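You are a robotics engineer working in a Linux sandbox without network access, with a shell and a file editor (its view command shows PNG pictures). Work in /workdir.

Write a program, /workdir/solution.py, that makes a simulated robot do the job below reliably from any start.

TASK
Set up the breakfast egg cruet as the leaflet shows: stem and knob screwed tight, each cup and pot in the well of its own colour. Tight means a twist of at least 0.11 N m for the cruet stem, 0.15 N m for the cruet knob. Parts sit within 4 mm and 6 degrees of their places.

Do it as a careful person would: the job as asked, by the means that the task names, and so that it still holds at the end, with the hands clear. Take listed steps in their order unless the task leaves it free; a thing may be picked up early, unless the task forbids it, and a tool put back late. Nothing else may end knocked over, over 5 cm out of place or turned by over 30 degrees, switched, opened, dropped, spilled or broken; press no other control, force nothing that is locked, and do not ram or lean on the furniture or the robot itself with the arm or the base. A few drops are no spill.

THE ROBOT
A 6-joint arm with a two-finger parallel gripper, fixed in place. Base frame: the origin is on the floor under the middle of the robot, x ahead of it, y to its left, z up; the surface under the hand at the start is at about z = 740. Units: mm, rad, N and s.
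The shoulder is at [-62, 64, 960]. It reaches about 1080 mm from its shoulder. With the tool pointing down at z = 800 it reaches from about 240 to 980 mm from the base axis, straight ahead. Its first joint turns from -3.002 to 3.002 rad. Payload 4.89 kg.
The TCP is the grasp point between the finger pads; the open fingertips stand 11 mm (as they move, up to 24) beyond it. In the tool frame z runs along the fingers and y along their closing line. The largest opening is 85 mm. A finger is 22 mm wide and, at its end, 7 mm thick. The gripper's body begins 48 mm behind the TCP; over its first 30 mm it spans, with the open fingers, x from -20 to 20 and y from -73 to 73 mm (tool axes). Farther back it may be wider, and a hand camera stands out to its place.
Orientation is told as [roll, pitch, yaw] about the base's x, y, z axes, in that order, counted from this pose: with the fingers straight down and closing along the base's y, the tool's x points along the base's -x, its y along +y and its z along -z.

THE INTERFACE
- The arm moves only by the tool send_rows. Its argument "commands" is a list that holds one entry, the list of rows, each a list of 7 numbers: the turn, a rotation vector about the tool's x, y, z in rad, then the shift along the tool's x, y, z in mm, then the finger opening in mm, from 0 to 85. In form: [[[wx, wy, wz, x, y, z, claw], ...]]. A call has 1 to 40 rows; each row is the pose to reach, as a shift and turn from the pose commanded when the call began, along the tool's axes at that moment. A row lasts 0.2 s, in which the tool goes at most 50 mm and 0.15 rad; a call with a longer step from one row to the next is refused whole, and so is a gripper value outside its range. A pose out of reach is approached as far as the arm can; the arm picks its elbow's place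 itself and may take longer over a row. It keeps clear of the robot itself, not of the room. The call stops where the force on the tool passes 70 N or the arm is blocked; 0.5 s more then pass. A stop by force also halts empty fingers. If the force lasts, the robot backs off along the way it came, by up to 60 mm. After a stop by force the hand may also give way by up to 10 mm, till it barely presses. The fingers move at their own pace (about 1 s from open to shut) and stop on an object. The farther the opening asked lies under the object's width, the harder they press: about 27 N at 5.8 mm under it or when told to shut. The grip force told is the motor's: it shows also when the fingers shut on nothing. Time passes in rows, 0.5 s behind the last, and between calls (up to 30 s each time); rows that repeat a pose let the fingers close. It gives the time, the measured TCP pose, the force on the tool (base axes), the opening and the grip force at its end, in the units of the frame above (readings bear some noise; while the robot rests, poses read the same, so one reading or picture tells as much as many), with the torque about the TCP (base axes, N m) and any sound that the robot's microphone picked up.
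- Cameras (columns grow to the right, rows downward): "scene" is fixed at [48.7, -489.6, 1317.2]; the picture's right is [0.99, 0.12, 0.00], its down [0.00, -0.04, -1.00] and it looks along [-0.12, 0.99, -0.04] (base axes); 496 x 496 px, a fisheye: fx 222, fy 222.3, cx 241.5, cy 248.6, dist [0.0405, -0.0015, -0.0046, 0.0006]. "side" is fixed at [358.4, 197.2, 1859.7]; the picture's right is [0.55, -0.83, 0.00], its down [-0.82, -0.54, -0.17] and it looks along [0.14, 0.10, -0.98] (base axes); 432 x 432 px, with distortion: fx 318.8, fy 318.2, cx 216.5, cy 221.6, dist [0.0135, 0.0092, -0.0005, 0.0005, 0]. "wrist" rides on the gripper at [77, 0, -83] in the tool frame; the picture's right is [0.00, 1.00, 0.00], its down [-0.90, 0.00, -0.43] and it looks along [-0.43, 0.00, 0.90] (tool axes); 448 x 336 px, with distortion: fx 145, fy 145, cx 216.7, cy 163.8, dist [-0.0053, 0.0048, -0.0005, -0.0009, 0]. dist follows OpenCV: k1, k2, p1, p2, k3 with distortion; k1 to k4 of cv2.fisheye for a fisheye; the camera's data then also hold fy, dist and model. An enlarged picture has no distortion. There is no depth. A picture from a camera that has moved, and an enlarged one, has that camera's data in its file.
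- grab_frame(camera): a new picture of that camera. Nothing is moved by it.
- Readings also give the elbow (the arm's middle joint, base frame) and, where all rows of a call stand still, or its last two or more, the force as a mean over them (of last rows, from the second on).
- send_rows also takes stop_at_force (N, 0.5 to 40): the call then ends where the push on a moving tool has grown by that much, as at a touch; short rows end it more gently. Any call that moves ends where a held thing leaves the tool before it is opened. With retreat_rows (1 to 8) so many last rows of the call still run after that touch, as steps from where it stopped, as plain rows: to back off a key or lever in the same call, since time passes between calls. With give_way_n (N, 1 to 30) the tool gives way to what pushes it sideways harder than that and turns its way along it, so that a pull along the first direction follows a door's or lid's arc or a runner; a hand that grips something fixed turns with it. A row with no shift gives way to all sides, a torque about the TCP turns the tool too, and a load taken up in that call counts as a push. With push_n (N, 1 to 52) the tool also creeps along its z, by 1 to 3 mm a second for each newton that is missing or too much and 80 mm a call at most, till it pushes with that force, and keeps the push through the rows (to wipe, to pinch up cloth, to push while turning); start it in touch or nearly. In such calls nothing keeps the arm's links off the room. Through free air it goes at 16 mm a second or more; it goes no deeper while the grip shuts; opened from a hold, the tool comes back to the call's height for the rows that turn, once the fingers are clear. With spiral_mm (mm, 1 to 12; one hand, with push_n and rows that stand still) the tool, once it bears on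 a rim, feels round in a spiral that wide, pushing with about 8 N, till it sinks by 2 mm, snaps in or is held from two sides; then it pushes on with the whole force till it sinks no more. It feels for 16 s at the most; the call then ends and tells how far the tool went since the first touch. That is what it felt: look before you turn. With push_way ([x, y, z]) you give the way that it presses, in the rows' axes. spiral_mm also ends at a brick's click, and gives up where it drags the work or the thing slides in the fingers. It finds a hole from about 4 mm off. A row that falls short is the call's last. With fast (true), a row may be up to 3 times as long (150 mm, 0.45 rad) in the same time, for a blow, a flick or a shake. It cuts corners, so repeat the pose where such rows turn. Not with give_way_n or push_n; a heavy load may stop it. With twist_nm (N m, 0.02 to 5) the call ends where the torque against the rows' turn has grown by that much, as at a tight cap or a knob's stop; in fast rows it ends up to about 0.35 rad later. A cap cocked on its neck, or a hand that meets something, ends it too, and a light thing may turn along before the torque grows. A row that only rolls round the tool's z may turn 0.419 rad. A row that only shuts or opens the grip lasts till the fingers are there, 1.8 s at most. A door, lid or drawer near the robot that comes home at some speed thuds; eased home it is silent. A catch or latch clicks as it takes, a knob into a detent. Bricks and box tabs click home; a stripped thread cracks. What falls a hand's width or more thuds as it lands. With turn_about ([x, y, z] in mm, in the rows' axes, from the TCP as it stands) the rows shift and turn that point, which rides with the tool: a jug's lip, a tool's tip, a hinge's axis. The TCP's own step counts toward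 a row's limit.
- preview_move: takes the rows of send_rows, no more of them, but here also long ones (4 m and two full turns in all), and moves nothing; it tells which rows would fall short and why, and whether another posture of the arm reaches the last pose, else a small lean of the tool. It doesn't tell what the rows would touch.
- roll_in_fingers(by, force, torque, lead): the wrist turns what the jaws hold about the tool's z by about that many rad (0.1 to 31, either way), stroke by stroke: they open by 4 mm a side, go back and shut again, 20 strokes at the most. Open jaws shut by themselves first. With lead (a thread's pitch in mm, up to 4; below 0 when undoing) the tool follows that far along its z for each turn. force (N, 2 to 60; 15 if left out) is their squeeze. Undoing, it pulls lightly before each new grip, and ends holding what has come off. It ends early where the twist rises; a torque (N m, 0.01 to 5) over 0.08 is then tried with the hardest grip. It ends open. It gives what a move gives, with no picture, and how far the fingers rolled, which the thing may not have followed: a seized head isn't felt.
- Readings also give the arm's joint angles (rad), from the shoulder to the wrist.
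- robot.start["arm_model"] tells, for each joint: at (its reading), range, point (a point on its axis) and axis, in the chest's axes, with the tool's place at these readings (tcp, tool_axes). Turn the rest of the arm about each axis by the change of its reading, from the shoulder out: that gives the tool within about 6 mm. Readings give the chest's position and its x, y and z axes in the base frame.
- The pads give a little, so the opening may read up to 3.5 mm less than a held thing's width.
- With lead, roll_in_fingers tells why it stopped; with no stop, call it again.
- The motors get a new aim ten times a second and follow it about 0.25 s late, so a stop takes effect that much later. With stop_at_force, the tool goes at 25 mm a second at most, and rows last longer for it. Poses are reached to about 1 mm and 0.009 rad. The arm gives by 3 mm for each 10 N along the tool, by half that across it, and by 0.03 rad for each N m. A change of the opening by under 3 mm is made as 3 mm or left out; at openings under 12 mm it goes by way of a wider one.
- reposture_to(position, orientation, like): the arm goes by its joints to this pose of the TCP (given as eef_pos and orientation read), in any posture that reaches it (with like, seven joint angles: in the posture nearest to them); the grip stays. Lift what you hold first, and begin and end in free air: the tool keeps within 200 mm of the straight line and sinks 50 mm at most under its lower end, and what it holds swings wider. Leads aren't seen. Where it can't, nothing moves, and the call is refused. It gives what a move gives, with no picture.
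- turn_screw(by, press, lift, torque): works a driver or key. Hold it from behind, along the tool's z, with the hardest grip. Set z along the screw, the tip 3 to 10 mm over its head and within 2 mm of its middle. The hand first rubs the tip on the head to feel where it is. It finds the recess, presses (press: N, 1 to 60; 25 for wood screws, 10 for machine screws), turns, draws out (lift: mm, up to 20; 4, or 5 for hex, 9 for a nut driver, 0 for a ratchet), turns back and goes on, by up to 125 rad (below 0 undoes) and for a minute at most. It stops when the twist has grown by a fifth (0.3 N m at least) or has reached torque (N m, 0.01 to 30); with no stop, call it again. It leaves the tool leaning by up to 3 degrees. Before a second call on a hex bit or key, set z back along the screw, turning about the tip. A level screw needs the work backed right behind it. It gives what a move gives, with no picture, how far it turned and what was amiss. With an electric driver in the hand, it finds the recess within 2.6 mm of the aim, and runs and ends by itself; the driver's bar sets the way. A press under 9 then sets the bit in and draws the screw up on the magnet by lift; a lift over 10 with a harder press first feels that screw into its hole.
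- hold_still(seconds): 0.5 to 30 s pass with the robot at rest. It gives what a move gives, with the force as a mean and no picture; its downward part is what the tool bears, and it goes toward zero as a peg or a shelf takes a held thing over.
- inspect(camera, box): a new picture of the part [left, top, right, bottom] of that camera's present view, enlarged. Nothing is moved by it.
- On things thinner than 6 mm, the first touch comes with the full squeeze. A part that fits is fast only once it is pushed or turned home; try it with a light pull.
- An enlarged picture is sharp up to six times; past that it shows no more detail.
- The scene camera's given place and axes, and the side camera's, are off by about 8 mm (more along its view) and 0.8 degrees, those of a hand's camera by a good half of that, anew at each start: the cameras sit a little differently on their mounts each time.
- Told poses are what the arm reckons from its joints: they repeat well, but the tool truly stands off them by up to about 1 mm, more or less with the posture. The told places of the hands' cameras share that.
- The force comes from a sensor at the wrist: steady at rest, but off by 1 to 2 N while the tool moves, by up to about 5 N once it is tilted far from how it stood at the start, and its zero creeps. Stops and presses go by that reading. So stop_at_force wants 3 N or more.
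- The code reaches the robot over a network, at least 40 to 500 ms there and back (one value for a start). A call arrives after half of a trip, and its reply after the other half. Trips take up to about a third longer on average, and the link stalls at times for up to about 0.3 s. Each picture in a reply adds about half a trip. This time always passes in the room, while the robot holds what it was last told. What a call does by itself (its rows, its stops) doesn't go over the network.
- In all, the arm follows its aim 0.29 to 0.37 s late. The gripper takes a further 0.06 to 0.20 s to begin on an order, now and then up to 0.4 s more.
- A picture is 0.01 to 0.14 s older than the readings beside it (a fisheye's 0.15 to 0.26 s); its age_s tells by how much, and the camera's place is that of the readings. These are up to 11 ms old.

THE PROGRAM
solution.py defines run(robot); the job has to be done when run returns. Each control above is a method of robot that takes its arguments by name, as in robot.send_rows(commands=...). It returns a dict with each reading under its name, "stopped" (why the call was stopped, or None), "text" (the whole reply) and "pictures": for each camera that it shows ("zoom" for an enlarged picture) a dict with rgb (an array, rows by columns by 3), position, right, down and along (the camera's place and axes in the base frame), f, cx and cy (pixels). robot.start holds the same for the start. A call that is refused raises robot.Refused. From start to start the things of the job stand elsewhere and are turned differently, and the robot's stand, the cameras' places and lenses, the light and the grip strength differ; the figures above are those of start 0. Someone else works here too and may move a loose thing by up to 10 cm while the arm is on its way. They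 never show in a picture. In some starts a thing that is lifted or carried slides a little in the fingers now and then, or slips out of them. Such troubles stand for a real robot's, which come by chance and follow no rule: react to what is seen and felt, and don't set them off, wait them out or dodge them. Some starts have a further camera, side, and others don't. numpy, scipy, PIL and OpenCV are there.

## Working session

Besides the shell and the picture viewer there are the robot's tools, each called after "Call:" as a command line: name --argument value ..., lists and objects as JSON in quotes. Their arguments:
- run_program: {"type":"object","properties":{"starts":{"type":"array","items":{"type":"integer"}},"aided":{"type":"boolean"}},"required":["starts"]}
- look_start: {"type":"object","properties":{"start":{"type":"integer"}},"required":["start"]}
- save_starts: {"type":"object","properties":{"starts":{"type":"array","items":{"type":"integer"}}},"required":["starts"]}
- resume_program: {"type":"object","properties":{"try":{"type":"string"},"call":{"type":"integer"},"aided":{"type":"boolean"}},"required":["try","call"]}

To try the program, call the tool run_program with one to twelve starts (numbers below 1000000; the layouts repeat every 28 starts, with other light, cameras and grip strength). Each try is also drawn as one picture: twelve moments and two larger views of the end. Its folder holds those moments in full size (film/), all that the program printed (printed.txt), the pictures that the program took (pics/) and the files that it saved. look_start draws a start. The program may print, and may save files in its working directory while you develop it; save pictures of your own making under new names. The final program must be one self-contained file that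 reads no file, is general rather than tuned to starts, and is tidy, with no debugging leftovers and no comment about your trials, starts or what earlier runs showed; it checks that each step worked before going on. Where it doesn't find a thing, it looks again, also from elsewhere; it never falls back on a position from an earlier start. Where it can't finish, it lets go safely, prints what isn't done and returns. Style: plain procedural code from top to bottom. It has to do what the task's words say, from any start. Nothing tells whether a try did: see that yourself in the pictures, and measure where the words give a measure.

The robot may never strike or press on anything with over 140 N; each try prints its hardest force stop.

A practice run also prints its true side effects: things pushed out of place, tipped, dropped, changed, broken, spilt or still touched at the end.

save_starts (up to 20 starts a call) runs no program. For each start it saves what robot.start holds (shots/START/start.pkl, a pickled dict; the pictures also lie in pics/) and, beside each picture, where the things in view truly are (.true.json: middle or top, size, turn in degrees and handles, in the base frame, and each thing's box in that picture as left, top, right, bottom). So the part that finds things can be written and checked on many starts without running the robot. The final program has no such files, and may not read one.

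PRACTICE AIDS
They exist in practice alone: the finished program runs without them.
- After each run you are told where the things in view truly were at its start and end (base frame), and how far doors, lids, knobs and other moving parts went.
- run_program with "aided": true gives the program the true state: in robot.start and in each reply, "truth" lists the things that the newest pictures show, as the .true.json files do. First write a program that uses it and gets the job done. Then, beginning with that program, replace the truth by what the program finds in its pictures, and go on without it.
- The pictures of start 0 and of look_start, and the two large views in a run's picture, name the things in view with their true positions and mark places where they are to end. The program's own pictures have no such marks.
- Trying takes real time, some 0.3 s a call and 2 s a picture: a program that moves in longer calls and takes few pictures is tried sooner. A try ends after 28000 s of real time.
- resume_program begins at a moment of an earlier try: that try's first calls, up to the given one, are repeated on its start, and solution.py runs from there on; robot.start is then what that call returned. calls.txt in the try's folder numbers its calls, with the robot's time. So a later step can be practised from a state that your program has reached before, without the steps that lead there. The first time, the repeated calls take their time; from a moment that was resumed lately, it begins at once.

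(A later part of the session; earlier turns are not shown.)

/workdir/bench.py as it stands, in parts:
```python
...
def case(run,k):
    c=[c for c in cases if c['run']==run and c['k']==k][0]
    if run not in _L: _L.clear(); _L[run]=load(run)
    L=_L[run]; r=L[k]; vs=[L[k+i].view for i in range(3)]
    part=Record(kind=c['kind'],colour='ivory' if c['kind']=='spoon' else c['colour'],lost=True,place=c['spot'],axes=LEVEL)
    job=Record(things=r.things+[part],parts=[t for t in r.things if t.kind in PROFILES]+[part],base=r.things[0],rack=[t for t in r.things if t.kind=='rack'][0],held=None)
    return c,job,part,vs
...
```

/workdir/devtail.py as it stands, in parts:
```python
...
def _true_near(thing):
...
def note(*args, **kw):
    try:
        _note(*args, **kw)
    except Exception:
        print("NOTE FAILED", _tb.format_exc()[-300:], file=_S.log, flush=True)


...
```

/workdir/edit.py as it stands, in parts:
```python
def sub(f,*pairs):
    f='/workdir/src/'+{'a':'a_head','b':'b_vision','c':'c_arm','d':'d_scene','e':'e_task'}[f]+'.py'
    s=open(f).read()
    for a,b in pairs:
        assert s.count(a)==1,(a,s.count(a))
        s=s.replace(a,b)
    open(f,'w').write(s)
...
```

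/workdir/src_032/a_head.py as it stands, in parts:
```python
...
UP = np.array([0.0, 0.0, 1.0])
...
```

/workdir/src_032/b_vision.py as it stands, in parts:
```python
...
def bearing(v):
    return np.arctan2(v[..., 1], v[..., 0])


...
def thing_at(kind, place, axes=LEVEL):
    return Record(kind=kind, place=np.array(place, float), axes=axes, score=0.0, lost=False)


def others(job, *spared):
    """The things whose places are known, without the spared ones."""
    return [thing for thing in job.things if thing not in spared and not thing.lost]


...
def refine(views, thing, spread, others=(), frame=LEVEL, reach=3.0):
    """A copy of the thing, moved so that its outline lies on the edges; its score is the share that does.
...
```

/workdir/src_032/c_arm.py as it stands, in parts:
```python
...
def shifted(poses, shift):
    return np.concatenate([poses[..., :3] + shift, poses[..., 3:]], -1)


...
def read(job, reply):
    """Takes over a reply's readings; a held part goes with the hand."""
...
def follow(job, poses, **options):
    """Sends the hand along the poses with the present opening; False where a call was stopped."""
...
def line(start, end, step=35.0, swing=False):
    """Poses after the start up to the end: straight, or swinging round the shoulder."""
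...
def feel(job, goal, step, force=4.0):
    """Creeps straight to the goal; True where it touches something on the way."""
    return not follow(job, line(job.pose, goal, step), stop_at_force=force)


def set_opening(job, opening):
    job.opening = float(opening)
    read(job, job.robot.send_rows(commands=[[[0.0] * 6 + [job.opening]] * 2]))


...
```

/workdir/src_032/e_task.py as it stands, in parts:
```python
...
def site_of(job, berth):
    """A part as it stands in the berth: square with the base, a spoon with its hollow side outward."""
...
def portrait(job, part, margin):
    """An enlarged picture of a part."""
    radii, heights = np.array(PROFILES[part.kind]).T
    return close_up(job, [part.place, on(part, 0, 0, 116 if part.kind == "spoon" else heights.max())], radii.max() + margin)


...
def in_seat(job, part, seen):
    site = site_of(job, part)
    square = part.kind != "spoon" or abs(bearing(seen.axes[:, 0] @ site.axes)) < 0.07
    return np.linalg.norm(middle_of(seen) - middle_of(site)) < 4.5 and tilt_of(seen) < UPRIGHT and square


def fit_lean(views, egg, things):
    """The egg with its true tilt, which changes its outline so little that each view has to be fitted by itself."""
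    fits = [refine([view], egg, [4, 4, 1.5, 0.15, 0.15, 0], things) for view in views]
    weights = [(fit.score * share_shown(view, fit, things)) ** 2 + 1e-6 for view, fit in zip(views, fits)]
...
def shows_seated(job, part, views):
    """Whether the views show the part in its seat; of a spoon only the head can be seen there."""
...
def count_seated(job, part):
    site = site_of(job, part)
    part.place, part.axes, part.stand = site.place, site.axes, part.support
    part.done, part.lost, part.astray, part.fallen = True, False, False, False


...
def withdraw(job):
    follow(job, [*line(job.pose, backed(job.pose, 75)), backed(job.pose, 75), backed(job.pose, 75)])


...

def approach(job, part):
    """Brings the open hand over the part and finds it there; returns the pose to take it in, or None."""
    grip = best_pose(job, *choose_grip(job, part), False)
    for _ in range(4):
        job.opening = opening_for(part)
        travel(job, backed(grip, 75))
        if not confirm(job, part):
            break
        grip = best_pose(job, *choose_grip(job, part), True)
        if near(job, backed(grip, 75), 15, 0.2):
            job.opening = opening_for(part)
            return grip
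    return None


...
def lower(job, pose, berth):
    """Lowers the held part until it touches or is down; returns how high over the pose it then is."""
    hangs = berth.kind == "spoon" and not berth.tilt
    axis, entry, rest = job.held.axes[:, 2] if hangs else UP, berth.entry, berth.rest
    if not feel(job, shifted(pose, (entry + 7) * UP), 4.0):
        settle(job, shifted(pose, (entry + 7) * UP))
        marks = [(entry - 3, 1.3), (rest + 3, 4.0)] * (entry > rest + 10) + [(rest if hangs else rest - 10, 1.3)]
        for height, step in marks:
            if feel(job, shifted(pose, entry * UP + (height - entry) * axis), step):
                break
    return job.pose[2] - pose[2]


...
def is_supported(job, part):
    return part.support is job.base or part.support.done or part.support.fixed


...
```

```bash
cd /workdir && grep -n "def feel" -A28 src/d_*.py; grep -n "def settle" -A18 src/d_*.py; grep -n "def follow" -A32 src/d_*.py; grep -n "def set_opening" -A14 src/d_*.py; grep -n "SEATS\b" src/*.py | head -3; grep -n "BOWL\b" src/a_head.py src/b_*.py; grep -n "^SEATS" -A3 src/*.py; ls -d */ | head -30; cat /tmp/end032.py
```

```text
src/a_head.py:67:SEATS = {"stem": (12, 4), "ring": (30, 0), "knob": (10, 6.6), "cup": (8, 0), "pot": (8, 0), "egg": (12, 4),
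src/e_task.py:5:# and the two heights of SEATS. Each part carries its own final berth.
src/e_task.py:11:        (part.entry, part.rest), part.tilt = SEATS[part.kind], 0.0
src/a_head.py:53:BOWL, HANDLE = Grip(99, 5), Grip(52, 7)
src/a_head.py:61:    "spoon": [BOWL, HANDLE, Grip(34, 7), Grip(10, 7), Grip(100, 22)],
src/a_head.py:67:SEATS = {"stem": (12, 4), "ring": (30, 0), "knob": (10, 6.6), "cup": (8, 0), "pot": (8, 0), "egg": (12, 4),
src/a_head.py-68-         "spoon": (70, 8)}
src/a_head.py-69-# A carried part stops this far over where it enters its seat, since it may have slid down in the fingers.
src/a_head.py-70-HOVER = 30
__pycache__/
pics/
runs/
shots/
src/
src_014/
src_018/
src_020/
src_022/
src_023/
src_024/
src_025/
src_032/
start0/
v/
import sys; sys.path.insert(0,'/workdir')
from score import score
E={145:"605,-280,-90|605,-279,-90|556,-221;555,-336;655,-222;655,-337|555,-336;654,-336;555,-221;655,-223|605,-244,180;638,-279,89;571,-279,-90;605,-313,0|605,-164;604,-396",
146:"579,333,-46|579,333,45|502,340;583,256;574,410;655,326|502,339;574,409;584,256;655,327|555,358,-136;604,356,133;555,310,-45;603,309,44|497,416;658,249",
147:"542,210,-133|542,210,-42|545,286;467,203;619,220;539,134|467,203;545,286;619,218;539,134|564,236,137;517,233,-134;519,185,-42;567,189,47|620,294;463,125",
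148:"612,347,40|611,347,-51|599,272;689,346;535,349;624,422|689,347;535,349;600,271;623,422|589,373,-141;637,368,130;584,326,-50;633,322,40|522,272;700,422",
149:"430,333,-29|429,333,-30|355,318;455,261;404,405;504,349|455,261;504,348;356,318;404,406|399,350,-120;446,362,150;413,303,-29;459,316,61|328,389;530,275",
150:"698,365,-44|697,366,45|622,369;705,289;691,440;773,362|692,441;703,289;622,369;773,361|673,389,-134;722,389,135;674,341,-43;722,341,47|614,446;781,285",
151:"610,419,-42|610,418,137|534,421;620,344;600,495;686,417|686,418;620,344;535,420;601,495|584,441,-132;634,442,137;586,394,-42;635,395,48|524,496;696,341",
152:"563,314,48|563,313,-134|561,238;638,324;487,305;564,391|561,238;564,390;637,323;487,305|588,338,138;538,337,-132;539,288,-41;587,290,48|484,227;640,399",
153:"500,-46,-63|499,-46,-154|429,-18;482,-121;519,27;572,-75|482,-121;429,-18;518,28;571,-75|529,-31,116;485,-15,-153;469,-62,-62;513,-76,27|447,57;553,-149",
154:"591,496,35|592,496,37|572,423;668,489;515,505;609,570|669,489;610,570;573,422;515,505|572,524,-146;618,517,125;564,476,-55;613,470,35|496,430;687,562",
155:"517,310,-42|517,309,48|440,311;527,234;507,385;592,308|592,307;440,311;527,234;507,385|492,332,-132;540,333,138;495,284,-42;543,287,49|430,386;603,232",
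156:"551,318,-143|551,317,-142|566,393;475,323;628,314;536,243|627,315;536,243;475,324;566,393|578,338,127;530,345,-144;525,296,-61;572,291,38|643,389;459,248"}
import numpy as np
for s,t in E.items():
    T=[]
    for (n,z),g in zip((('cruet base',755),('ring',858),('cup',773),('egg',804),('spoon',844),('pot',780)),t.split('|')):
        for x in g.split(';'):
            v=[float(a) for a in x.split(',')]; T.append((n,[v[0],v[1],z],0,v[2] if len(v)>2 else 0))
    a=np.radians(T[0][3]); R=np.array([[np.cos(a),-np.sin(a)],[np.sin(a),np.cos(a)]])
    print(s,score(T),[tuple(np.sign(np.round((np.array(c[:2])-T[0][1][:2])@R/50)).astype(int).tolist()) for n,c,_,_ in T if n in('cup','pot')])
```

```bash
cd /workdir && ls tries 2>/dev/null | tail -30; ls runs 2>/dev/null | tail -30; cat edit.py; cat build.py
```

```text
025_start133
026_start127
027_start127
028_start127
029_start127
029_start134
029_start135
029_start136
029_start137
029_start138
029_start139
029_start140
029_start141
029_start142
029_start143
029_start144
030_start144
031_start144
032_start145
032_start146
032_start147
032_start148
032_start149
032_start150
032_start151
032_start152
032_start153
032_start154
032_start155
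032_start156
def sub(f,*pairs):
    f='/workdir/src/'+{'a':'a_head','b':'b_vision','c':'c_arm','d':'d_scene','e':'e_task'}[f]+'.py'
    s=open(f).read()
    for a,b in pairs:
        assert s.count(a)==1,(a,s.count(a))
        s=s.replace(a,b)
    open(f,'w').write(s)
def redo(f,name,text):
    """replaces a whole function"""
    import re
    f='/workdir/src/'+{'a':'a_head','b':'b_vision','c':'c_arm','d':'d_scene','e':'e_task'}[f]+'.py'
    s=open(f).read()
    m=re.search(r'^def '+name+r'\(.*?(?=^\S|\Z)',s,re.S|re.M); assert m,name
    tail=m.group(0)[len(m.group(0).rstrip('\n')):]
    s=s[:m.start()]+(text.strip('\n')+tail if text else '')+s[m.end():]
    open(f,'w').write(s)
import glob,sys,re
src=''.join(open(f).read() for f in sorted(glob.glob('/workdir/src/*.py')))
if sys.argv[1:2]==['final']:
    src=''.join(l for l in src.splitlines(True) if not l.lstrip().startswith('note('))
else:
    src+=open('/workdir/devtail.py').read()
    for f in sys.argv[1:]: src+=open(f).read()
compile(src,'solution.py','exec')
open('/workdir/solution.py','w').write(src)
print(len(src.splitlines()),'lines')
```

```bash
cd /workdir && grep -n "def feel" -A28 src/c_arm.py; grep -n "def settle" -A18 src/c_arm.py; grep -n "def follow" -A32 src/c_arm.py; grep -n "def set_opening" -A14 src/c_arm.py; sed -n 40,72p src/a_head.py; grep -h "lowered spoon" runs/*/printed.txt | awk '{ if ($4+0>12 || $5+0>12) print }' | tail -20; ls runs/032_start156; cat runs/032_start156/printed.txt
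```

```text
239:def feel(job, goal, step, force=4.0):
240-    """Creeps straight to the goal; True where it touches something on the way."""
241-    return not follow(job, line(job.pose, goal, step), stop_at_force=force)
242-
243-
244-def set_opening(job, opening):
245-    job.opening = float(opening)
246-    read(job, job.robot.send_rows(commands=[[[0.0] * 6 + [job.opening]] * 2]))
247-
248-
249-# ---------------------------------------------------------------- taking pictures
250-
251-def lens_of(job, picture):
252-    """The hand camera of an unenlarged picture, in the tool's frame."""
253-    view = make_view(job, picture)
254-    return mount(Record(told_eye=(view.eye - job.pose[:3]) @ job.axes, told_axes=job.axes.T @ view.axes, f=view.f,
255-                        centre=view.centre), job.correction)
256-
257-
258-def blank(view, points):
259-    cv2.fillConvexPoly(view.free, cv2.convexHull(np.clip(project(view, points), -2e4, 2e4).astype(np.int32)), 0)
260-
261-
262-def make_view(job, picture):
263-    """A hand camera picture with its camera, and a mask of what the gripper leaves free."""
264-    left, _, right = np.linalg.svd(np.column_stack([picture["right"], picture["down"], picture["along"]]))
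265-    view = Record(rgb=picture["rgb"], f=float(picture["f"]), centre=np.array([picture["cx"], picture["cy"]], float),
266-                  told_eye=np.array(picture["position"], float), told_axes=left @ right)
267-    mount(view, job.correction)
171:def settle(job, goal):
172-    """Takes out what is left between the hand and a pose close by."""
173-    for _ in range(2):
174-        if np.abs((goal - job.pose) * [1, 1, 1, 110, 110]).max() > 0.65:
175-            follow(job, [*line(job.pose, goal), goal])
176-
177-
178-def raised(pose, height):
179-    """The pose taken straight up towards the height, as far as the arm can."""
180-    poses = shifted(np.tile(pose, (15, 1)), np.linspace(0, height - pose[2], 15)[:, None] * UP)
181-    return poses[np.r_[posture(poses[1:]).possible, False].argmin()]
182-
183-
184-def low_route(job, goal):
185-    """A path that carries the held part no higher than the things on its way need, or None."""
186-    path = np.vstack([job.pose, line(job.pose, goal, 22.0, swing=True)])
187-    heights = TABLE + 60 + 15 * np.arange(22)
188-    ladder = shifted(path[:, None].repeat(len(heights), 1), (heights - path[:, 2:3])[..., None] * UP).reshape(-1, 5)
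189-    lowest = ladder[:, 2] + (tool_axes(ladder) @ job.hold.place)[:, 2]
140:def follow(job, poses, **options):
141-    """Sends the hand along the poses with the present opening; False where a call was stopped."""
142-    for first in range(0, len(poses), 20):
143-        batch = np.asarray(poses[first:first + 20])
144-        shifts = batch[:, :3] - job.aim.place
145-        rows = np.c_[Rotation.from_matrix(job.aim.axes.T @ tool_axes(batch)).as_rotvec(), shifts @ job.aim.axes,
146-                     np.full(len(batch), job.opening)]
147-        reply = job.robot.send_rows(commands=[rows.tolist()], **options)
148-        short = unit(shifts[-1]) @ (batch[-1, :3] - reply["eef_pos"]) if reply["stopped"] else 0.0
149-        job.aim = thing_at("aim", batch[-1, :3] - short * unit(shifts[-1]), tool_axes(batch[-1]))
150-        read(job, reply)
151-        if job.held:
152-            check_grip(job)
153-        if reply["stopped"] or np.linalg.norm(job.pose[:3] - batch[-1, :3]) > 15:
154-            return False
155-    return True
156-
157-
158-def line(start, end, step=35.0, swing=False):
159-    """Poses after the start up to the end: straight, or swinging round the shoulder."""
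160-    def polar(pose):
161-        return np.r_[span(pose[:3], SHOULDER), bearing(pose[:3] - SHOULDER), pose[2:]]
162-
163-    count = max(1.15 * np.linalg.norm(end[:3] - start[:3]) / step, 290 * np.linalg.norm(end[3:] - start[3:]) / step)
164-    shares = np.linspace(0, 1, int(count) + 2)[1:, None]
165-    if not swing:
166-        return start + shares * (end - start)
167-    path = polar(start) + shares * (polar(end) - polar(start))
168-    return np.c_[(SHOULDER + path[:, :1] * heading(path[:, 1]))[:, :2], path[:, 2:]]
169-
170-
171-def settle(job, goal):
172-    """Takes out what is left between the hand and a pose close by."""
244:def set_opening(job, opening):
245-    job.opening = float(opening)
246-    read(job, job.robot.send_rows(commands=[[[0.0] * 6 + [job.opening]] * 2]))
247-
248-
249-# ---------------------------------------------------------------- taking pictures
250-
251-def lens_of(job, picture):
252-    """The hand camera of an unenlarged picture, in the tool's frame."""
253-    view = make_view(job, picture)
254-    return mount(Record(told_eye=(view.eye - job.pose[:3]) @ job.axes, told_axes=job.axes.T @ view.axes, f=view.f,
255-                        centre=view.centre), job.correction)
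256-
257-
258-def blank(view, points):
# The tilt (rad) of a part that has fallen over; the ring can only lean on something.
FALLEN = {"stem": 1.6, "ring": 0.37, "knob": 1.57, "cup": 1.31, "pot": 1.57, "egg": 1.68, "spoon": 1.52}
# A colour is (brightness against the picture, red against green, blue against green); see colour_at.
COLOURS = {"red": (-0.35, 0.76, -0.16), "yellow": (-0.2, 0.13, -0.85), "green": (-0.3, -0.45, -0.46),
           "blue": (-0.27, -0.53, 0.42), "white": (0.08, 0.01, -0.04), "black": (-0.42, -0.12, 0.1),
           "steel": (-0.1, 0.0, 0.0), "wood": (-0.15, 0.33, -0.51), "shell": (0.05, 0.24, -0.32),
           "ivory": (0.18, 0.06, -0.11)}
# The parts in the leaflet's order.
PARTS = [("stem", "steel"), ("ring", "wood"), ("knob", "white"), ("cup", "red"), ("cup", "yellow"), ("cup", "green"),
         ("cup", "blue"), ("pot", "white"), ("pot", "black")] + [("egg", "shell")] * 4 + [("spoon", "ivory")] * 4
# A grip holds a part at a height over its foot, where it has a width, with the closing line so many degrees off square.
# The first grip of a kind is the usual one, and a fallen spoon is taken by its handle. The others are makeshifts.
Grip = namedtuple("Grip", "height width skew", defaults=[0])
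BOWL, HANDLE = Grip(99, 5), Grip(52, 7)
GRIPS = {
    "stem": [Grip(69, 22), Grip(40, 15), Grip(105, 6)],
    "ring": [Grip(15, 24)],
    "knob": [Grip(13, 26), Grip(15, 30, 90)],
    "cup": [Grip(31, 50), Grip(23, 55, 90)],
    "pot": [Grip(33, 32), Grip(12, 32), Grip(48, 32), Grip(30, 60, 90)],
    "egg": [Grip(20, 42), Grip(26, 46, 30), Grip(26, 46, -30), Grip(27, 52, 60), Grip(27, 52, -60), Grip(28, 55, 90)],
    "spoon": [BOWL, HANDLE, Grip(34, 7), Grip(10, 7), Grip(100, 22)],
}
# An egg must not get the full grip: the fingers are sent only this far under its width.
EGG_SQUEEZE = 5.0
# Heights over a part's final place: where it enters its seat, and where it is let go or screwing begins.
# A spoon slides the last bit by itself, since the knob leaves the fingers no room to open farther down.
SEATS = {"stem": (12, 4), "ring": (30, 0), "knob": (10, 6.6), "cup": (8, 0), "pot": (8, 0), "egg": (12, 4),
         "spoon": (70, 8)}
# A carried part stops this far over where it enters its seat, since it may have slid down in the fingers.
HOVER = 30
# A part counts as seen in its seat when this share of its outline lies on edges, and as upright within this tilt.
CLEARLY = {"stem": 0.38, "ring": 0.4, "knob": 0.42, "cup": 0.42, "pot": 0.45, "egg": 0.6, "spoon": 0.33}
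calls.txt
film
film.png
pics
printed.txt
solution.py
The cruet is set up.
```

```bash
cd /workdir && grep -H "lowered spoon" runs/*/printed.txt | tail -150 | cut -c1-170
```

```text
(no output)
```

```bash
cd /workdir && cat devtail.py | head -50; ls runs/029_start134; grep -l "lowered" -r runs --include=*.txt | tail -5; grep -rh "lowered spoon" runs --include=*.txt | tail -60 | cut -c1-190
```

```text
# ================================================================ development wrapper
import pickle as _pickle, time as _time, traceback as _tb, os as _os
np.set_printoptions(suppress=True, linewidth=250, precision=2)
_S = Record(calls=0, t=0.0, truth={}, log=None, k=0, job=None, t0=_time.time())


def _fmt(a):
    if isinstance(a, Record) and hasattr(a, "kind"):
        return "<%s %s yaw %.1f s %.2f>" % (a.kind, np.round(a.place, 1), np.degrees(bearing(a.axes[:, 0])), a.score)
    if isinstance(a, (float, np.floating)):
        return "%.2f" % a
    return str(a)[:160]


def _true_near(thing):
    word = {"holes": "ring"}.get(thing.kind, thing.kind)
    T = [t for t in _S.now if t["name"].endswith(word)]
    if not T or word not in PROFILES and word != "base":
        return ""
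    half = {"base": 15, "spoon": 58, "cup": 23, "ring": 10, "egg": 27.7}.get(word) or max(h for r, h in PROFILES[word]) / 2
    mid = on(thing, 0, 0, half)
    t = min(T, key=lambda t: np.linalg.norm(mid - t["centre"]))
    return "| true-seen %s tilt %s yaw %s" % (np.round(t["centre"] - mid, 1), t.get("tilt"), t.get("yaw"))


def note(*args, **kw):
    try:
        _note(*args, **kw)
    except Exception:
        print("NOTE FAILED", _tb.format_exc()[-300:], file=_S.log, flush=True)


def _note(*args, view=None, thing=None):
    extra = ""
    if view is not None:
        _S.k += 1
        v = dict(vars(view)); v["rgb"] = cv2.imencode(".png", view.rgb)[1]; v["free"] = cv2.imencode(".png", view.free)[1]
        job = _S.job
        _pickle.dump((_S.k, [_fmt(a) for a in args[:2]], v, {k: getattr(thing, k) for k in ("kind", "place", "axes", "score")},
                      [{k: getattr(t, k) for k in ("kind", "place", "axes", "lost")} for t in others(job)], job.pose, job.gap, _S.now), _S.views)
        _S.views.flush()
        extra = "#%d %s" % (_S.k, _true_near(thing))
    print("c%d t%.0f" % (_S.calls, _S.t), *map(_fmt, args), extra, file=_S.log, flush=True)


class _Proxy:
    def __init__(self, robot):
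        self._robot, self.start, self.Refused = robot, robot.start, robot.Refused
calls.txt
film
film.png
full.txt
log.txt
pics
printed.txt
solution.py
truths.txt
views.pkl
runs/017_start34/log.txt
runs/029_start135/log.txt
runs/023_start97/log.txt
runs/017_start46/log.txt
runs/023_start88/log.txt
c379 t1011 lowered spoon 7.91 [ 0.51 -0.5   7.91  0.    0.  ] [-0.1  0.4 -0.3] 5.30 
c400 t1051 lowered spoon 7.75 [ 0.1   1.22  7.75 -0.   -0.  ] [ 0.1 -0.1  0.2] 5.30 
c420 t1092 lowered spoon 7.99 [0.19 0.47 7.99 0.   0.  ] [ 0.9 -0.4  0.6] 5.30 
c354 t1001 lowered spoon 8.36 [ 0.94 -0.76  8.36  0.   -0.  ] [ 0.2 -0.7  1. ] 5.20 
c374 t1048 lowered spoon 7.91 [ 0.48  0.28  7.91 -0.   -0.  ] [ 1.1 -0.8  0.9] 5.20 
c394 t1092 lowered spoon 8.27 [ 0.14 -0.22  8.27 -0.   -0.  ] [-1.4  0.4  0.7] 5.20 
c413 t1134 lowered spoon 8.38 [ 0.7   0.08  8.38 -0.    0.  ] [ 1.  -0.5  0.5] 5.20 
c350 t927 lowered spoon 7.78 [-0.11  0.73  7.78 -0.    0.  ] [ 0.  -0.3  0.7] 5.10 
c373 t970 lowered spoon 8.02 [0.08 0.04 8.02 0.01 0.  ] [-0.1 -0.4  0.9] 5.10 
c396 t1012 lowered spoon 8.06 [ 1.18  0.01  8.06  0.   -0.  ] [-1.2  0.3  1. ] 5.10 
c417 t1050 lowered spoon 7.58 [-0.38 -0.06  7.58 -0.   -0.  ] [-0.3 -0.5  1.1] 5.10 
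c876 t2857 lowered spoon 8.43 [-0.07  0.21  8.43  0.   -0.  ] [-1.6 -0.3  0.2] 5.30 
c897 t2905 lowered spoon 8.04 [ 0.06  0.26  8.04 -0.    0.  ] [-2.3  0.1  1.1] 5.30 
c984 t3058 lowered spoon 7.97 [ 0.24 -0.49  7.97  0.   -0.  ] [-1.8  0.   0.4] 5.30 
c1003 t3102 lowered spoon 8.35 [ 0.01  0.57  8.35 -0.   -0.01] [-1.8  0.   0.1] 5.30 
c382 t1115 lowered spoon 8.83 [ 0.51  0.05  8.83 -0.   -0.  ] [-0.6 -0.4  0.6] 5.20 
c406 t1164 lowered spoon 7.99 [-0.14  0.19  7.99  0.    0.  ] [-0.2  1.2  1.2] 5.20 
c428 t1208 lowered spoon 8.48 [ 0.46  0.08  8.48  0.   -0.  ] [-1.5  1.5  1.9] 5.20 
c447 t1248 lowered spoon 7.84 [0.39 0.26 7.84 0.   0.  ] [0.  0.4 1.3] 5.20 
c351 t923 lowered spoon 8.21 [-0.03  0.56  8.21 -0.01  0.  ] [ 0.7 -0.4 -0.5] 5.30 
c374 t965 lowered spoon 8.18 [-0.63  0.64  8.18 -0.01  0.  ] [ 0.7 -0.1 -0.5] 5.30 
c396 t1004 lowered spoon 14.19 [ 0.23 -0.33 14.19  0.   -0.  ] [ 0.3  0.4 -0.6] 5.30 
c405 t1018 lowered spoon 8.74 [ 0.27 -0.13  8.74  0.   -0.  ] [-0.3 -0.2 -0.9] 5.30 
c425 t1055 lowered spoon 8.19 [-1.31  0.72  8.19 -0.   -0.  ] [ 1.1 -0.3  0.8] 5.30 
c409 t1262 lowered spoon 7.96 [0.28 0.08 7.96 0.   0.  ] [ 0.9  1.2 -0.6] 5.00 
c430 t1314 lowered spoon 7.95 [-0.25  0.61  7.95  0.   -0.  ] [0.7 1.3 0. ] 5.00 
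c455 t1372 lowered spoon 8.54 [-0.59  0.46  8.54 -0.   -0.  ] [ 0.8  1.1 -0.1] 5.00 
c474 t1420 lowered spoon 7.88 [ 0.56  0.08  7.88 -0.   -0.  ] [ 1.   1.4 -0.3] 5.00 
c785 t2716 lowered spoon 8.12 [-0.25  0.03  8.12 -0.01  0.  ] [-0.2 -1.7  0. ] 5.30 
c323 t948 lowered spoon 8.20 [-0.37  0.25  8.2  -0.   -0.  ] [-0.3 -0.3  0.5] 5.30 
c347 t1000 lowered spoon 8.28 [ 0.24 -0.09  8.28  0.   -0.  ] [ 0.3 -0.3  0.6] 5.30 
c372 t1052 lowered spoon 8.06 [-0.18 -0.04  8.06 -0.    0.  ] [-0.1  0.3  0.5] 5.30 
c392 t1100 lowered spoon 8.19 [-0.07  0.64  8.19 -0.   -0.  ] [ 0.   0.  -0.1] 5.30 
c560 t1479 lowered spoon 7.61 [-0.02  0.41  7.61 -0.01  0.  ] [ 0.8 -0.1  0. ] 5.10 
c1809 t5455 lowered spoon 8.01 [ 0.48  0.45  8.01 -0.   -0.  ] [1.7 0.3 0.4] 5.10 
c1891 t5589 lowered spoon -0.78 [-0.17  0.05 -0.78 -0.   -0.  ] [1.5 0.3 0.9] 6.20 
c350 t962 lowered spoon 7.94 [-0.81 -0.47  7.94 -0.    0.  ] [0.4 0.3 0.2] 5.30 
c371 t1006 lowered spoon 8.37 [-1.43  1.06  8.37  0.    0.01] [3.6 0.2 0.4] 5.30 
c394 t1049 lowered spoon 8.07 [-0.17 -0.95  8.07 -0.01 -0.  ] [-0.1 -0.1  0.5] 5.30 
c414 t1088 lowered spoon 8.68 [-0.1   0.    8.68 -0.   -0.  ] [ 0.6 -0.9  0.2] 5.30 
c393 t1110 lowered spoon 7.42 [ 0.22 -0.29  7.42  0.   -0.  ] [-0.4 -0.6  0.4] 5.10 
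c417 t1163 lowered spoon 7.83 [-0.25  0.16  7.83 -0.    0.  ] [ 2.4 -0.5 -0.1] 5.10 
c439 t1211 lowered spoon 7.82 [0.06 0.23 7.82 0.   0.  ] [-0.1 -0.8  0.5] 5.10 
c460 t1259 lowered spoon 7.20 [ 0.62  0.69  7.2  -0.   -0.  ] [-1.2 -3.4  1.4] 5.10 
c334 t947 lowered spoon 8.16 [ 0.24 -0.26  8.16 -0.    0.  ] [ 0.   0.7 -0.6] 5.20 
c356 t992 lowered spoon 7.59 [0.38 0.31 7.59 0.   0.  ] [-0.8  0.5 -0.1] 5.20 
c376 t1034 lowered spoon 8.08 [ 0.42 -0.34  8.08 -0.    0.  ] [-0.3 -0.1 -0.6] 5.20 
c396 t1076 lowered spoon 7.52 [ 0.9   0.62  7.52 -0.    0.  ] [-0.7  1.  -0.6] 5.20 
c394 t939 lowered spoon 8.17 [ 3.07 -0.4   8.17  0.    0.01] [1.9 0.6 0.4] 6.10 
c400 t946 lowered spoon 1.63 [ 1.26 -0.16  1.63 -0.   -0.01] [ 0.9  0.4 -2.2] 5.10 
c418 t979 lowered spoon 69.08 [ 0.2   0.1  69.08  0.   -0.  ] [-0.9  0.3  1.9] 5.10 
c427 t991 lowered spoon 8.29 [-0.7   0.16  8.29 -0.01 -0.  ] [-0.5  0.9  1.5] 5.10 
c452 t1036 lowered spoon 16.40 [-0.17 -0.15 16.4   0.    0.  ] [ 2.3  0.9 -0.6] 5.10 
c459 t1047 lowered spoon 14.98 [-1.38 -1.47 14.98  0.   -0.01] [1.  1.  0.1] 5.10 
c468 t1062 lowered spoon 9.25 [-1.   -1.66  9.25  0.    0.  ] [3.7 0.2 0.6] 5.10 
c491 t1104 lowered spoon 7.61 [ 0.04 -0.05  7.61 -0.   -0.  ] [ 0.5  0.3 -0.7] 5.10 
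c348 t1021 lowered spoon 8.01 [ 0.74 -0.17  8.01  0.   -0.  ] [0.7 0.7 0.3] 5.30 
c369 t1069 lowered spoon 7.93 [ 0.1   0.26  7.93 -0.    0.  ] [-0.1  1.3  0. ] 5.30 
c389 t1113 lowered spoon 8.09 [ 0.3  -0.42  8.09  0.    0.  ] [0.6 1.2 1.3] 5.30 
c410 t1160 lowered spoon 7.40 [ 0.15 -0.1   7.4  -0.   -0.  ] [ 0.5  1.3 -0.2] 5.30 
```

```bash
cd /workdir && for f in runs/02[0-9]_*/log.txt runs/01[4-9]_*/log.txt; do awk -v f=$f '/lowered spoon/ && $5+0>11.9 && $5+0<46 {print f": "$0; c=4; next} c>0 {print "      "$0; c--}' $f; done | cut -c1-220 | tail -90; tail -60 runs/032_start156/calls.txt | cut -c1-200
```

```text
runs/020_start63/log.txt: c961 t2749 lowered spoon 38.26 [ 0.19  0.28 38.26  0.   -0.  ] [-3.6  1.3  1.3] 6.40 
      c963 t2753 best 7.65 [365.94 637.42 872.84   0.51   0.21] 
      c966 t2760 board <rack [439.4 604.7 740. ] yaw -24.1 s 0.79> [-0.54  0.04  0.  ] #207 
      c966 t2760 best 7.65 [365.52 637.72 872.84   0.5    0.21] 
      c973 t2773 closed spoon 5.20 [-0.32  0.28  0.16 -0.   -0.  ] [-0.3  1.3  1. ] False 
runs/020_start68/log.txt: c617 t1494 lowered spoon 38.17 [ 0.39 -0.32 38.17 -0.   -0.  ] [-0.6 -0.9  1.1] 6.40 
      c619 t1497 best 7.92 [561.09 503.04 872.84   1.16   0.21] 
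      c622 t1504 board <rack [505.2 561.9 740. ] yaw -46.7 s 0.79> [-0.19  0.07  0.  ] #121 
      c622 t1504 best 7.92 [560.81 503.04 872.84   1.16   0.21] 
      c629 t1516 closed spoon 21.60 [-0.21 -0.14 -0.54  0.    0.  ] [-0.8 -0.4  1.6] False 
runs/020_start71/log.txt: c1242 t3952 lowered spoon 23.48 [ 1.02 -0.23 23.48  0.01 -0.01] [-0.9 -1.5 -0.2] 5.20 
      c1246 t3956 seated spoon <head [491.  330.4 785.8] yaw -132.3 s 0.21> [ 0.13 -0.31  0.02] 0.53 #213 
      c1254 t3974 reviewed spoon <head [491.1 330.9 785.7] yaw -132.3 s 0.25> [ 0.21  0.19 -0.09] 0.35 #214 
      c1254 t3974 close spoon <spoon [501.6 333.6 789.6] yaw -129.0 s 0.42> 16.76 #215 | true-seen [ 4.8  1.9 15.8] tilt 17 yaw -148.0
      c1254 t3974 close2 spoon #216 | true-seen [ 4.8  1.9 15.8] tilt 17 yaw -148.0
runs/020_start72/log.txt: c548 t1402 lowered spoon 37.58 [ 0.64  0.12 37.58  0.01  0.  ] [ 0.1 -0.6  0.6] 6.40 
      c550 t1405 best 8.05 [502.84 617.22 872.84   0.75   0.21] 
      c553 t1412 board <rack [481.1 633.1 740. ] yaw -37.2 s 0.77> [-0.25 -0.44  0.  ] #94 
      c553 t1412 best 8.05 [502.65 616.85 872.84   0.76   0.21] 
      c558 t1422 closed spoon 5.20 [ 0.75  0.25  0.46 -0.    0.01] [0.5 0.1 0.3] False 
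runs/020_start76/log.txt: c749 t1842 lowered spoon 38.27 [-0.35 -0.08 38.27  0.   -0.  ] [ 1.7 -1.2  1.9] 6.30 
      c751 t1846 best 7.80 [454.64 715.47 872.84   0.86   0.21] 
      c754 t1854 board <rack [510.2 656.9 740. ] yaw -46.2 s 0.73> [-0.28  0.13  0.  ] #139 
      c754 t1854 best 7.80 [454.18 715.44 872.84   0.86   0.21] 
      c759 t1864 closed spoon 5.20 [-0.28 -0.14 -0.14 -0.    0.  ] [ 0.2 -1.7  0.6] False 
runs/020_start79/log.txt: c787 t1802 lowered spoon 38.45 [ 0.1   0.23 38.45  0.    0.  ] [0.1 1.3 0.4] 6.40 
      c789 t1805 best 7.86 [528.1  627.8  872.84   1.96   0.21] 
      c791 t1810 board <rack [473.4 686.3 740. ] yaw -45.0 s 0.59> [2.19 0.88 0.  ] #151 
      c791 t1810 best 7.86 [530.67 629.06 872.84   1.97   0.21] 
      c798 t1821 closed spoon 0.00 [ 0.43 -1.16  0.16 -0.    0.  ] [-0.2  0.  -0.1] False 
runs/020_start80/log.txt: c1018 t3168 lowered spoon 37.55 [-0.63 -0.05 37.55 -0.    0.  ] [-4.1  1.8  1. ] 6.30 
      c1020 t3171 best 7.76 [469.97 681.   872.84   0.78   0.21] 
      c1023 t3180 board <rack [536.8 635.8 740. ] yaw -33.6 s 0.76> [-0.49 -0.16  0.  ] #197 
      c1023 t3180 best 7.76 [469.32 680.6  872.84   0.79   0.21] 
      c1030 t3193 closed spoon 5.20 [ 0.78  0.2  -0.44 -0.    0.  ] [-2.5  2.   0.5] False 
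runs/020_start80/log.txt: c1085 t3320 lowered spoon 14.61 [ 0.22  0.12 14.61 -0.   -0.  ] [-1.   0.8  1.2] 3.30 
      c1089 t3325 seated spoon <head [558.8 256.7 785.3] yaw -47.4 s 0.16> [-0.19 -0.28  0.07] 0.26 #208 
      c1098 t3348 reviewed spoon <head [558.8 257.1 785.5] yaw -47.4 s 0.17> [-0.13  0.2   0.33] 0.39 #209 
      c1098 t3348 close spoon <spoon [514.6 237.2 760.3] yaw 53.7 s 0.81> 87.74 #210 | true-seen [-0.   0.3  1.4] tilt 87 yaw -168.0
      c1098 t3348 close2 spoon #211 | true-seen [-0.   0.3  1.4] tilt 87 yaw -168.0
runs/024_start114/log.txt: c577 t1469 lowered spoon 37.92 [ 0.48 -0.22 37.92  0.   -0.  ] [ 1.6 -0.4  1.5] 6.30 
      c586 t1490 hanging <head [420.9 791.4 753.7] yaw -25.4 s 0.58> #141 
      c586 t1490 close spoon <spoon [420.9 791.4 753.7] yaw -25.4 s 0.73> 0.69 #142 | true-seen [ 0.4 -0.5  0.3] tilt 0 yaw -33.0
      c586 t1490 close2 spoon #143 | true-seen [ 0.4 -0.5  0.3] tilt 0 yaw -33.0
      c586 t1490 close3 spoon #144 | true-seen [ 0.4 -0.5  0.3] tilt 0 yaw -33.0
runs/024_start120/log.txt: c1634 t4326 lowered spoon 37.98 [ 0.45  0.52 37.98 -0.    0.  ] [ 1.2 -0.4  0.8] 6.50 
      c1644 t4349 hanging <head [443.1 569.1 753.8] yaw -100.4 s 0.46> #414 
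      c1644 t4349 close spoon <spoon [443.1 569.1 753.8] yaw -100.4 s 0.61> 0.36 #415 | true-seen [-2.   0.5  0.2] tilt 0 yaw -110.0
      c1644 t4349 close2 spoon #416 | true-seen [-2.   0.5  0.2] tilt 0 yaw -110.0
      c1644 t4349 close3 spoon #417 | true-seen [-2.   0.5  0.2] tilt 0 yaw -110.0
runs/029_start143/log.txt: c387 t1130 lowered spoon 22.35 [-0.42  0.21 22.35 -0.   -0.  ] [-1.7  0.  -0.7] 5.20 
      c392 t1136 seated spoon <head [456.4 226.3 786. ] yaw -110.2 s 0.51> [-0.01 -0.03  0.1 ] 0.20 #86 
      c392 t1136 best 7.71 [487.89 582.9  872.84   2.37   0.21] 
      c394 t1142 board <rack [507.  564.3 740. ] yaw -44.3 s 0.80> [-0.26  0.32  0.  ] #87 
      c394 t1142 best 7.71 [487.64 583.23 872.84   2.37   0.21] 
runs/029_start144/log.txt: c426 t1146 lowered spoon 28.02 [ 0.22  0.05 28.02  0.   -0.  ] [ 0.   0.1 -0.9] 5.10 
      c431 t1153 seated spoon <head [532.2 295.5 786. ] yaw 127.3 s 0.71> [ 0.38 -0.7  -0.12] 0.42 #92 
      c431 t1153 best 7.90 [366.8  689.36 872.84   2.17   0.21] 
      c434 t1162 board <rack [381.8 667.1 740. ] yaw -55.6 s 0.79> [-0.29  0.08  0.  ] #93 
      c434 t1162 best 7.90 [366.46 689.4  872.84   2.17   0.21] 
runs/017_start29/log.txt: c396 t1004 lowered spoon 14.19 [ 0.23 -0.33 14.19  0.   -0.  ] [ 0.3  0.4 -0.6] 5.30 
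      c399 t1008 hold spoon 5.30 *0.62 [0.3 0.3 0.1] [-0.2 -0.1] 0.62 [0.1 0.3 0.7] [-0.2 -0. ] 0.66 [-0.4  0.2  1.9] [-0.1  0.1] #64 | true-seen [-1.  -0.8  0.4] tilt 0 yaw -41.0
      c400 t1008 support ring <holes [536.  265.1 847.9] yaw 47.5 s 0.62> [ 0.4   0.02 -0.01] #65 | true-seen [-0.  -0.1  0.1] tilt 0 yaw -42.0
      c400 t1008 best 1.86 [513.43 238.73 904.66  -0.74  -0.  ] 
      c402 t1010 over spoon [0.07 0.37 0.54 0.   0.  ] 
runs/017_start46/log.txt: c452 t1036 lowered spoon 16.40 [-0.17 -0.15 16.4   0.    0.  ] [ 2.3  0.9 -0.6] 5.10 
      c455 t1040 hold spoon 5.10 *0.42 [-0.1  2.  -0. ] [-1.4  0.6] 0.39 [-0.7  0.5 -0.1] [-0.5 -0. ] 0.48 [-10.1   0.5   7.6] [ -0.4 -13.6] #81 | true-seen [ 12.3 -18.6  12.1] tilt 27 yaw 122.0
      c456 t1040 support ring <holes [517.1 459.4 847.8] yaw 33.5 s 0.53> [-0.69 -0.01 -0.  ] #82 | true-seen [-0.  -0.5  0.2] tilt 0 yaw -57.0
      c456 t1040 best 0.61 [547.18 480.07 904.72   2.15  -0.42] 
      c457 t1041 over spoon [-0.28  0.13 -0.02  0.    0.  ] 
runs/017_start46/log.txt: c459 t1047 lowered spoon 14.98 [-1.38 -1.47 14.98  0.   -0.01] [1.  1.  0.1] 5.10 
      c462 t1051 hold spoon 5.10 *0.41 [-0.1  0.5 -0. ] [-0.4  0.2] 0.40 [ 0.1  0.5 -0.3] [-0.3  0.2] 0.41 [ 4.8  0.3 14.7] [-0.3  2.5] #83 | true-seen [ 12.4 -18.5  11.9] tilt 27 yaw 124.0
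      c463 t1051 support ring <holes [517.3 459.3 847.8] yaw 32.8 s 0.48> [ 0.21 -0.18 -0.06] #84 | true-seen [-0.2 -0.3  0.2] tilt 0 yaw -57.0
      c463 t1051 best 1.31 [548.27 479.46 904.65   2.14  -0.42] 
      c465 t1054 over spoon [-0.7   0.44  0.55 -0.   -0.  ] 
408 1133.2 s send_rows
409 1135.4 s send_rows
410 1135.6 s inspect
411 1135.8 s inspect
412 1136.1 s inspect
413 1136.3 s inspect
414 1136.5 s inspect
415 1136.7 s inspect
416 1136.9 s inspect
417 1137.2 s inspect
418 1137.4 s inspect
419 1137.6 s inspect
420 1137.8 s inspect
421 1138.0 s inspect
422 1138.3 s inspect
423 1138.5 s inspect
424 1138.7 s inspect
425 1138.9 s inspect
426 1139.2 s inspect
427 1139.4 s inspect
428 1143.9 s send_rows
429 1144.0 s inspect
430 1144.3 s inspect
431 1144.5 s inspect
432 1144.7 s inspect
433 1145.0 s inspect
434 1145.2 s inspect
435 1145.4 s inspect
436 1145.6 s inspect
437 1145.8 s inspect
438 1146.0 s inspect
439 1146.3 s inspect
440 1146.5 s inspect
441 1146.7 s inspect
442 1146.9 s inspect
443 1147.2 s inspect
444 1147.4 s inspect
445 1147.6 s inspect
446 1147.8 s inspect
447 1152.7 s send_rows
448 1154.0 s send_rows
449 1154.1 s inspect
450 1154.3 s inspect
451 1154.5 s inspect
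452 1154.8 s inspect
453 1155.0 s inspect
454 1155.2 s inspect
455 1155.4 s inspect
456 1155.6 s inspect
457 1155.8 s inspect
458 1156.1 s inspect
459 1156.3 s inspect
460 1156.5 s inspect
461 1156.7 s inspect
462 1157.0 s inspect
463 1157.2 s inspect
464 1157.4 s inspect
465 1157.6 s inspect
466 1157.9 s inspect
467 1163.9 s send_rows
```

```bash
cd /workdir && cat > /tmp/x.py <<'EOF'
from edit import *
sub('e',
('''        for height, step in marks:
            if feel(job, shifted(pose, entry * UP + (height - entry) * axis), step):
                break
''','''        for height, step in marks:  # A touch on the fast stretch may be mere rubbing, so a slow one follows in any case.
            if feel(job, shifted(pose, entry * UP + (height - entry) * axis), step) and step < 2:
                break
'''),
('''def approach(job, part):''','''def square_up(job, spoon, pose):
    """Pinches the bowl of a spoon in its hole, from the pose, as long as it shows turned; False if that does not help."""
    site, opening = site_of(job, spoon), job.opening
    for limit in (0.06, 0.08, 0.1):
        view = portrait(job, site, 12)
        head = refine([view], thing_at("head", site.place, site.axes), [1.5, 1.5, 1.5, 0.03, 0.03, 0.1], others(job, spoon))
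        note("square", np.degrees(bearing(head.axes[:, 0] @ site.axes)), head, _true_near(site), view=view, thing=head)
        if abs(bearing(head.axes[:, 0] @ site.axes)) < limit:
            return True
        feel(job, pose, 3.0)
        note("repinch", job.pose - pose, job.stopped)
        set_opening(job, 0)
        note("pinched", job.gap, job.force)
        set_opening(job, opening)
        withdraw(job)
    spoon.astray = True
    return False


def approach(job, part):'''),
('''    if job.held:
        let_go(job, part)
    if part.fixed or shows_seated(job, part, [portrait(job, site_of(job, part), 12)]):
        count_seated(job, part)
''','''    site = site_of(job, part)
    down = shifted(job.pose, (site.place[2] + part.rest - part.place[2]) * UP)
    if job.held:
        let_go(job, part)
    seated = part.fixed or shows_seated(job, part, [portrait(job, site, 12)])
    if seated and (part.kind != "spoon" or square_up(job, part, down)):
        count_seated(job, part)
'''))
EOF
python3 -c "import sys; sys.path.insert(0,'/workdir'); exec(open('/tmp/x.py').read())"
grep -n "^def read" -A22 src/c_arm.py
cat > /tmp/force.py <<'EOF'

_let_go0, _n = let_go, [0]
def let_go(job, part):
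    if part.kind == "spoon" and job.held and _n[0] < 4 and part.place[2] > 775:
        _n[0] += 1
        by = (0.14, -0.2, 0.3, -0.11)[_n[0] - 1]
        follow(job, line(job.pose, job.pose + [0, 0, 21 * (_n[0] == 1), by, 0], 5.0))
        _let_go0(job, part)
        follow(job, [*line(job.pose, job.pose - [0, 0, 0, by, 0])])
    else:
        _let_go0(job, part)

def next_part(job):
    for part in sorted(job.parts, key=lambda part: not part.astray):
        if part.kind not in ("cup", "pot", "egg") and (part.astray or is_supported(job, part)) and not part.done and not part.fixed and part.tries < 4:
            return part
    return None
EOF
python3 build.py /tmp/force.py; sed -n 50,110p devtail.py
```

```text
111:def read(job, reply):
112-    """Takes over a reply's readings; a held part goes with the hand."""
113-    job.axes = Rotation.from_euler("xyz", reply["orientation"]).as_matrix() @ np.diag([-1.0, 1.0, -1.0])
114-    rough = reply["joint angles"][0] - reply["joint angles"][-1]
115-    yaw = rough + wrap(bearing(job.axes[:, 1]) - np.pi / 2 - rough)
116-    job.pose = np.r_[reply["eef_pos"], yaw, np.arctan2(job.axes[:, 2] @ heading(yaw), -job.axes[2, 2])]
117-    job.gap, job.stopped, job.time = reply["finger_gap"], reply["stopped"], reply["time_s"]
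118-    # Rows count from the commanded pose, the aim. The arm follows that in coarse steps, so small misses correct it slowly.
119-    shift, twist = job.pose[:3] - job.aim.place, Rotation.from_matrix(job.axes @ job.aim.axes.T).as_rotvec()
120-    share = 1.0 if np.linalg.norm(shift) > 1.3 or np.linalg.norm(twist) > 0.012 else 0.08
121-    job.aim = thing_at("aim", job.aim.place + share * shift, turn(share * twist) @ job.aim.axes)
122-    if job.held:
123-        job.held.place, job.held.axes = job.pose[:3] + job.axes @ job.hold.place, job.axes @ job.hold.axes
124-
125-
126-def check_grip(job):
127-    """Raises Stuck where the held part has left the fingers, or has slid till they hold it by a narrow end."""
128-    part = job.held
129-    if job.stopped and "force" not in job.stopped:
130-        set_opening(job, job.opening)
131-    if job.gap < job.opening + 1.0:
132-        note("LOST", title(part), job.gap, job.pose)
133-        job.held, part.lost, part.astray = None, True, True
1940 lines
        self._robot, self.start, self.Refused = robot, robot.start, robot.Refused

    def __getattr__(self, name):
        def call(**kw):
            reply = getattr(self._robot, name)(**kw)
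            _S.calls += 1
            _S.t = reply.get("time_s", _S.t)
            _S.now = reply.get("truth") or []
            if isinstance(_S.now, dict):
                _S.now = _S.now.get("things", [])
            text = reply.get("text", "")
            odd = [l for l in text.split("\n") if any(w in l for w in ("sound", "heard", "out of reach", "slip", "thud", "crack", "blocked")) or "stopped" in l and not any(w in l for w in ("torque", "as was asked"))]
            if odd:
                note("!!", name, *odd)
            print(_S.calls, name, {k: (v if k != "commands" else (len(v[0]), np.round(v[0][-1], 2).tolist())) for k, v in kw.items()},
                  "->", text.replace("\n", " | ")[:900], file=_S.full, flush=True)
            if _S.now:
                print(_S.calls, [(t["name"], t["centre"], t.get("tilt"), t.get("yaw")) for t in _S.now], file=_S.truths, flush=True)
            return reply
        return call


_run, _read = run, read


def read(job, reply):
    _S.job = job
    job.force = np.array(reply["wrist_force"], float)
    _read(job, reply)


def run(robot):
    _S.log, _S.full, _S.truths, _S.views, _S.now = open("log.txt", "w"), open("full.txt", "w"), open("truths.txt", "w"), open("views.pkl", "wb"), []
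    try:
        _run(_Proxy(robot))
    except Exception:
        print(_tb.format_exc(), file=_S.log, flush=True)
        print(_tb.format_exc()[-300:])
    note("end; real seconds", _time.time() - _S.t0, "cpu", _time.process_time())
```

Call:
run_program --starts '[156]' --aided true

```text
start 156: the program ran to its end; ended at 821 s after 270 calls; force stops 0; side effects: none; picture: runs/033_start156/film.png
truly, at the start (base frame, mm): cruet base middle [550.0, 319.0, 755.0], turned -143.0 degrees; spoon ring middle [943.0, 266.0, 750.0], turned 172.0 degrees; red egg cup middle [465.0, 505.0, 763.0], turned 15.0 degrees; boiled egg middle [724.0, -19.0, 768.0], turned 76.0 degrees; egg spoon middle [417.0, 682.0, 812.0], turned -37.0 degrees; yellow egg cup middle [333.0, 524.0, 763.0], turned -155.0 degrees; boiled egg middle [809.0, 295.0, 768.0], turned 50.0 degrees; egg spoon middle [460.0, 649.0, 812.0], turned -37.0 degrees; green egg cup middle [278.0, 719.0, 763.0], turned -8.0 degrees; boiled egg middle [798.0, 12.0, 768.0], turned 107.0 degrees; egg spoon middle [503.0, 616.0, 812.0], turned -37.0 degrees; blue egg cup middle [226.0, 562.0, 763.0], turned 71.0 degrees; boiled egg middle [964.0, 112.0, 768.0], turned 67.0 degrees; egg spoon middle [546.0, 583.0, 812.0], turned -37.0 degrees; salt pot middle [584.0, 812.0, 770.0], turned 176.0 degrees; pepper pot middle [320.0, 644.0, 770.0], turned -99.0 degrees
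truly, at the end (base frame, mm): cruet base middle [552.0, 321.0, 755.0], turned -143.0 degrees; spoon ring middle [552.0, 321.0, 858.0], turned -144.0 degrees; red egg cup middle [465.0, 505.0, 763.0], turned 15.0 degrees; boiled egg middle [724.0, -19.0, 768.0], turned 76.0 degrees; egg spoon middle [531.0, 348.0, 844.0], turned -134.0 degrees; yellow egg cup middle [333.0, 524.0, 763.0], turned -155.0 degrees; boiled egg middle [809.0, 295.0, 768.0], turned 50.0 degrees; egg spoon middle [580.0, 340.0, 844.0], turned 115.0 degrees; green egg cup middle [278.0, 719.0, 763.0], turned -8.0 degrees; boiled egg middle [798.0, 12.0, 768.0], turned 107.0 degrees; egg spoon middle [525.0, 300.0, 844.0], turned -35.0 degrees; blue egg cup middle [226.0, 562.0, 763.0], turned 71.0 degrees; boiled egg middle [964.0, 112.0, 768.0], turned 67.0 degrees; egg spoon middle [572.0, 294.0, 844.0], turned 38.0 degrees; salt pot middle [584.0, 812.0, 770.0], turned 176.0 degrees; pepper pot middle [320.0, 644.0, 770.0], turned -99.0 degrees
Not done: red cup, yellow cup, green cup, blue cup, white pot, black pot, egg, egg, egg, egg.
```

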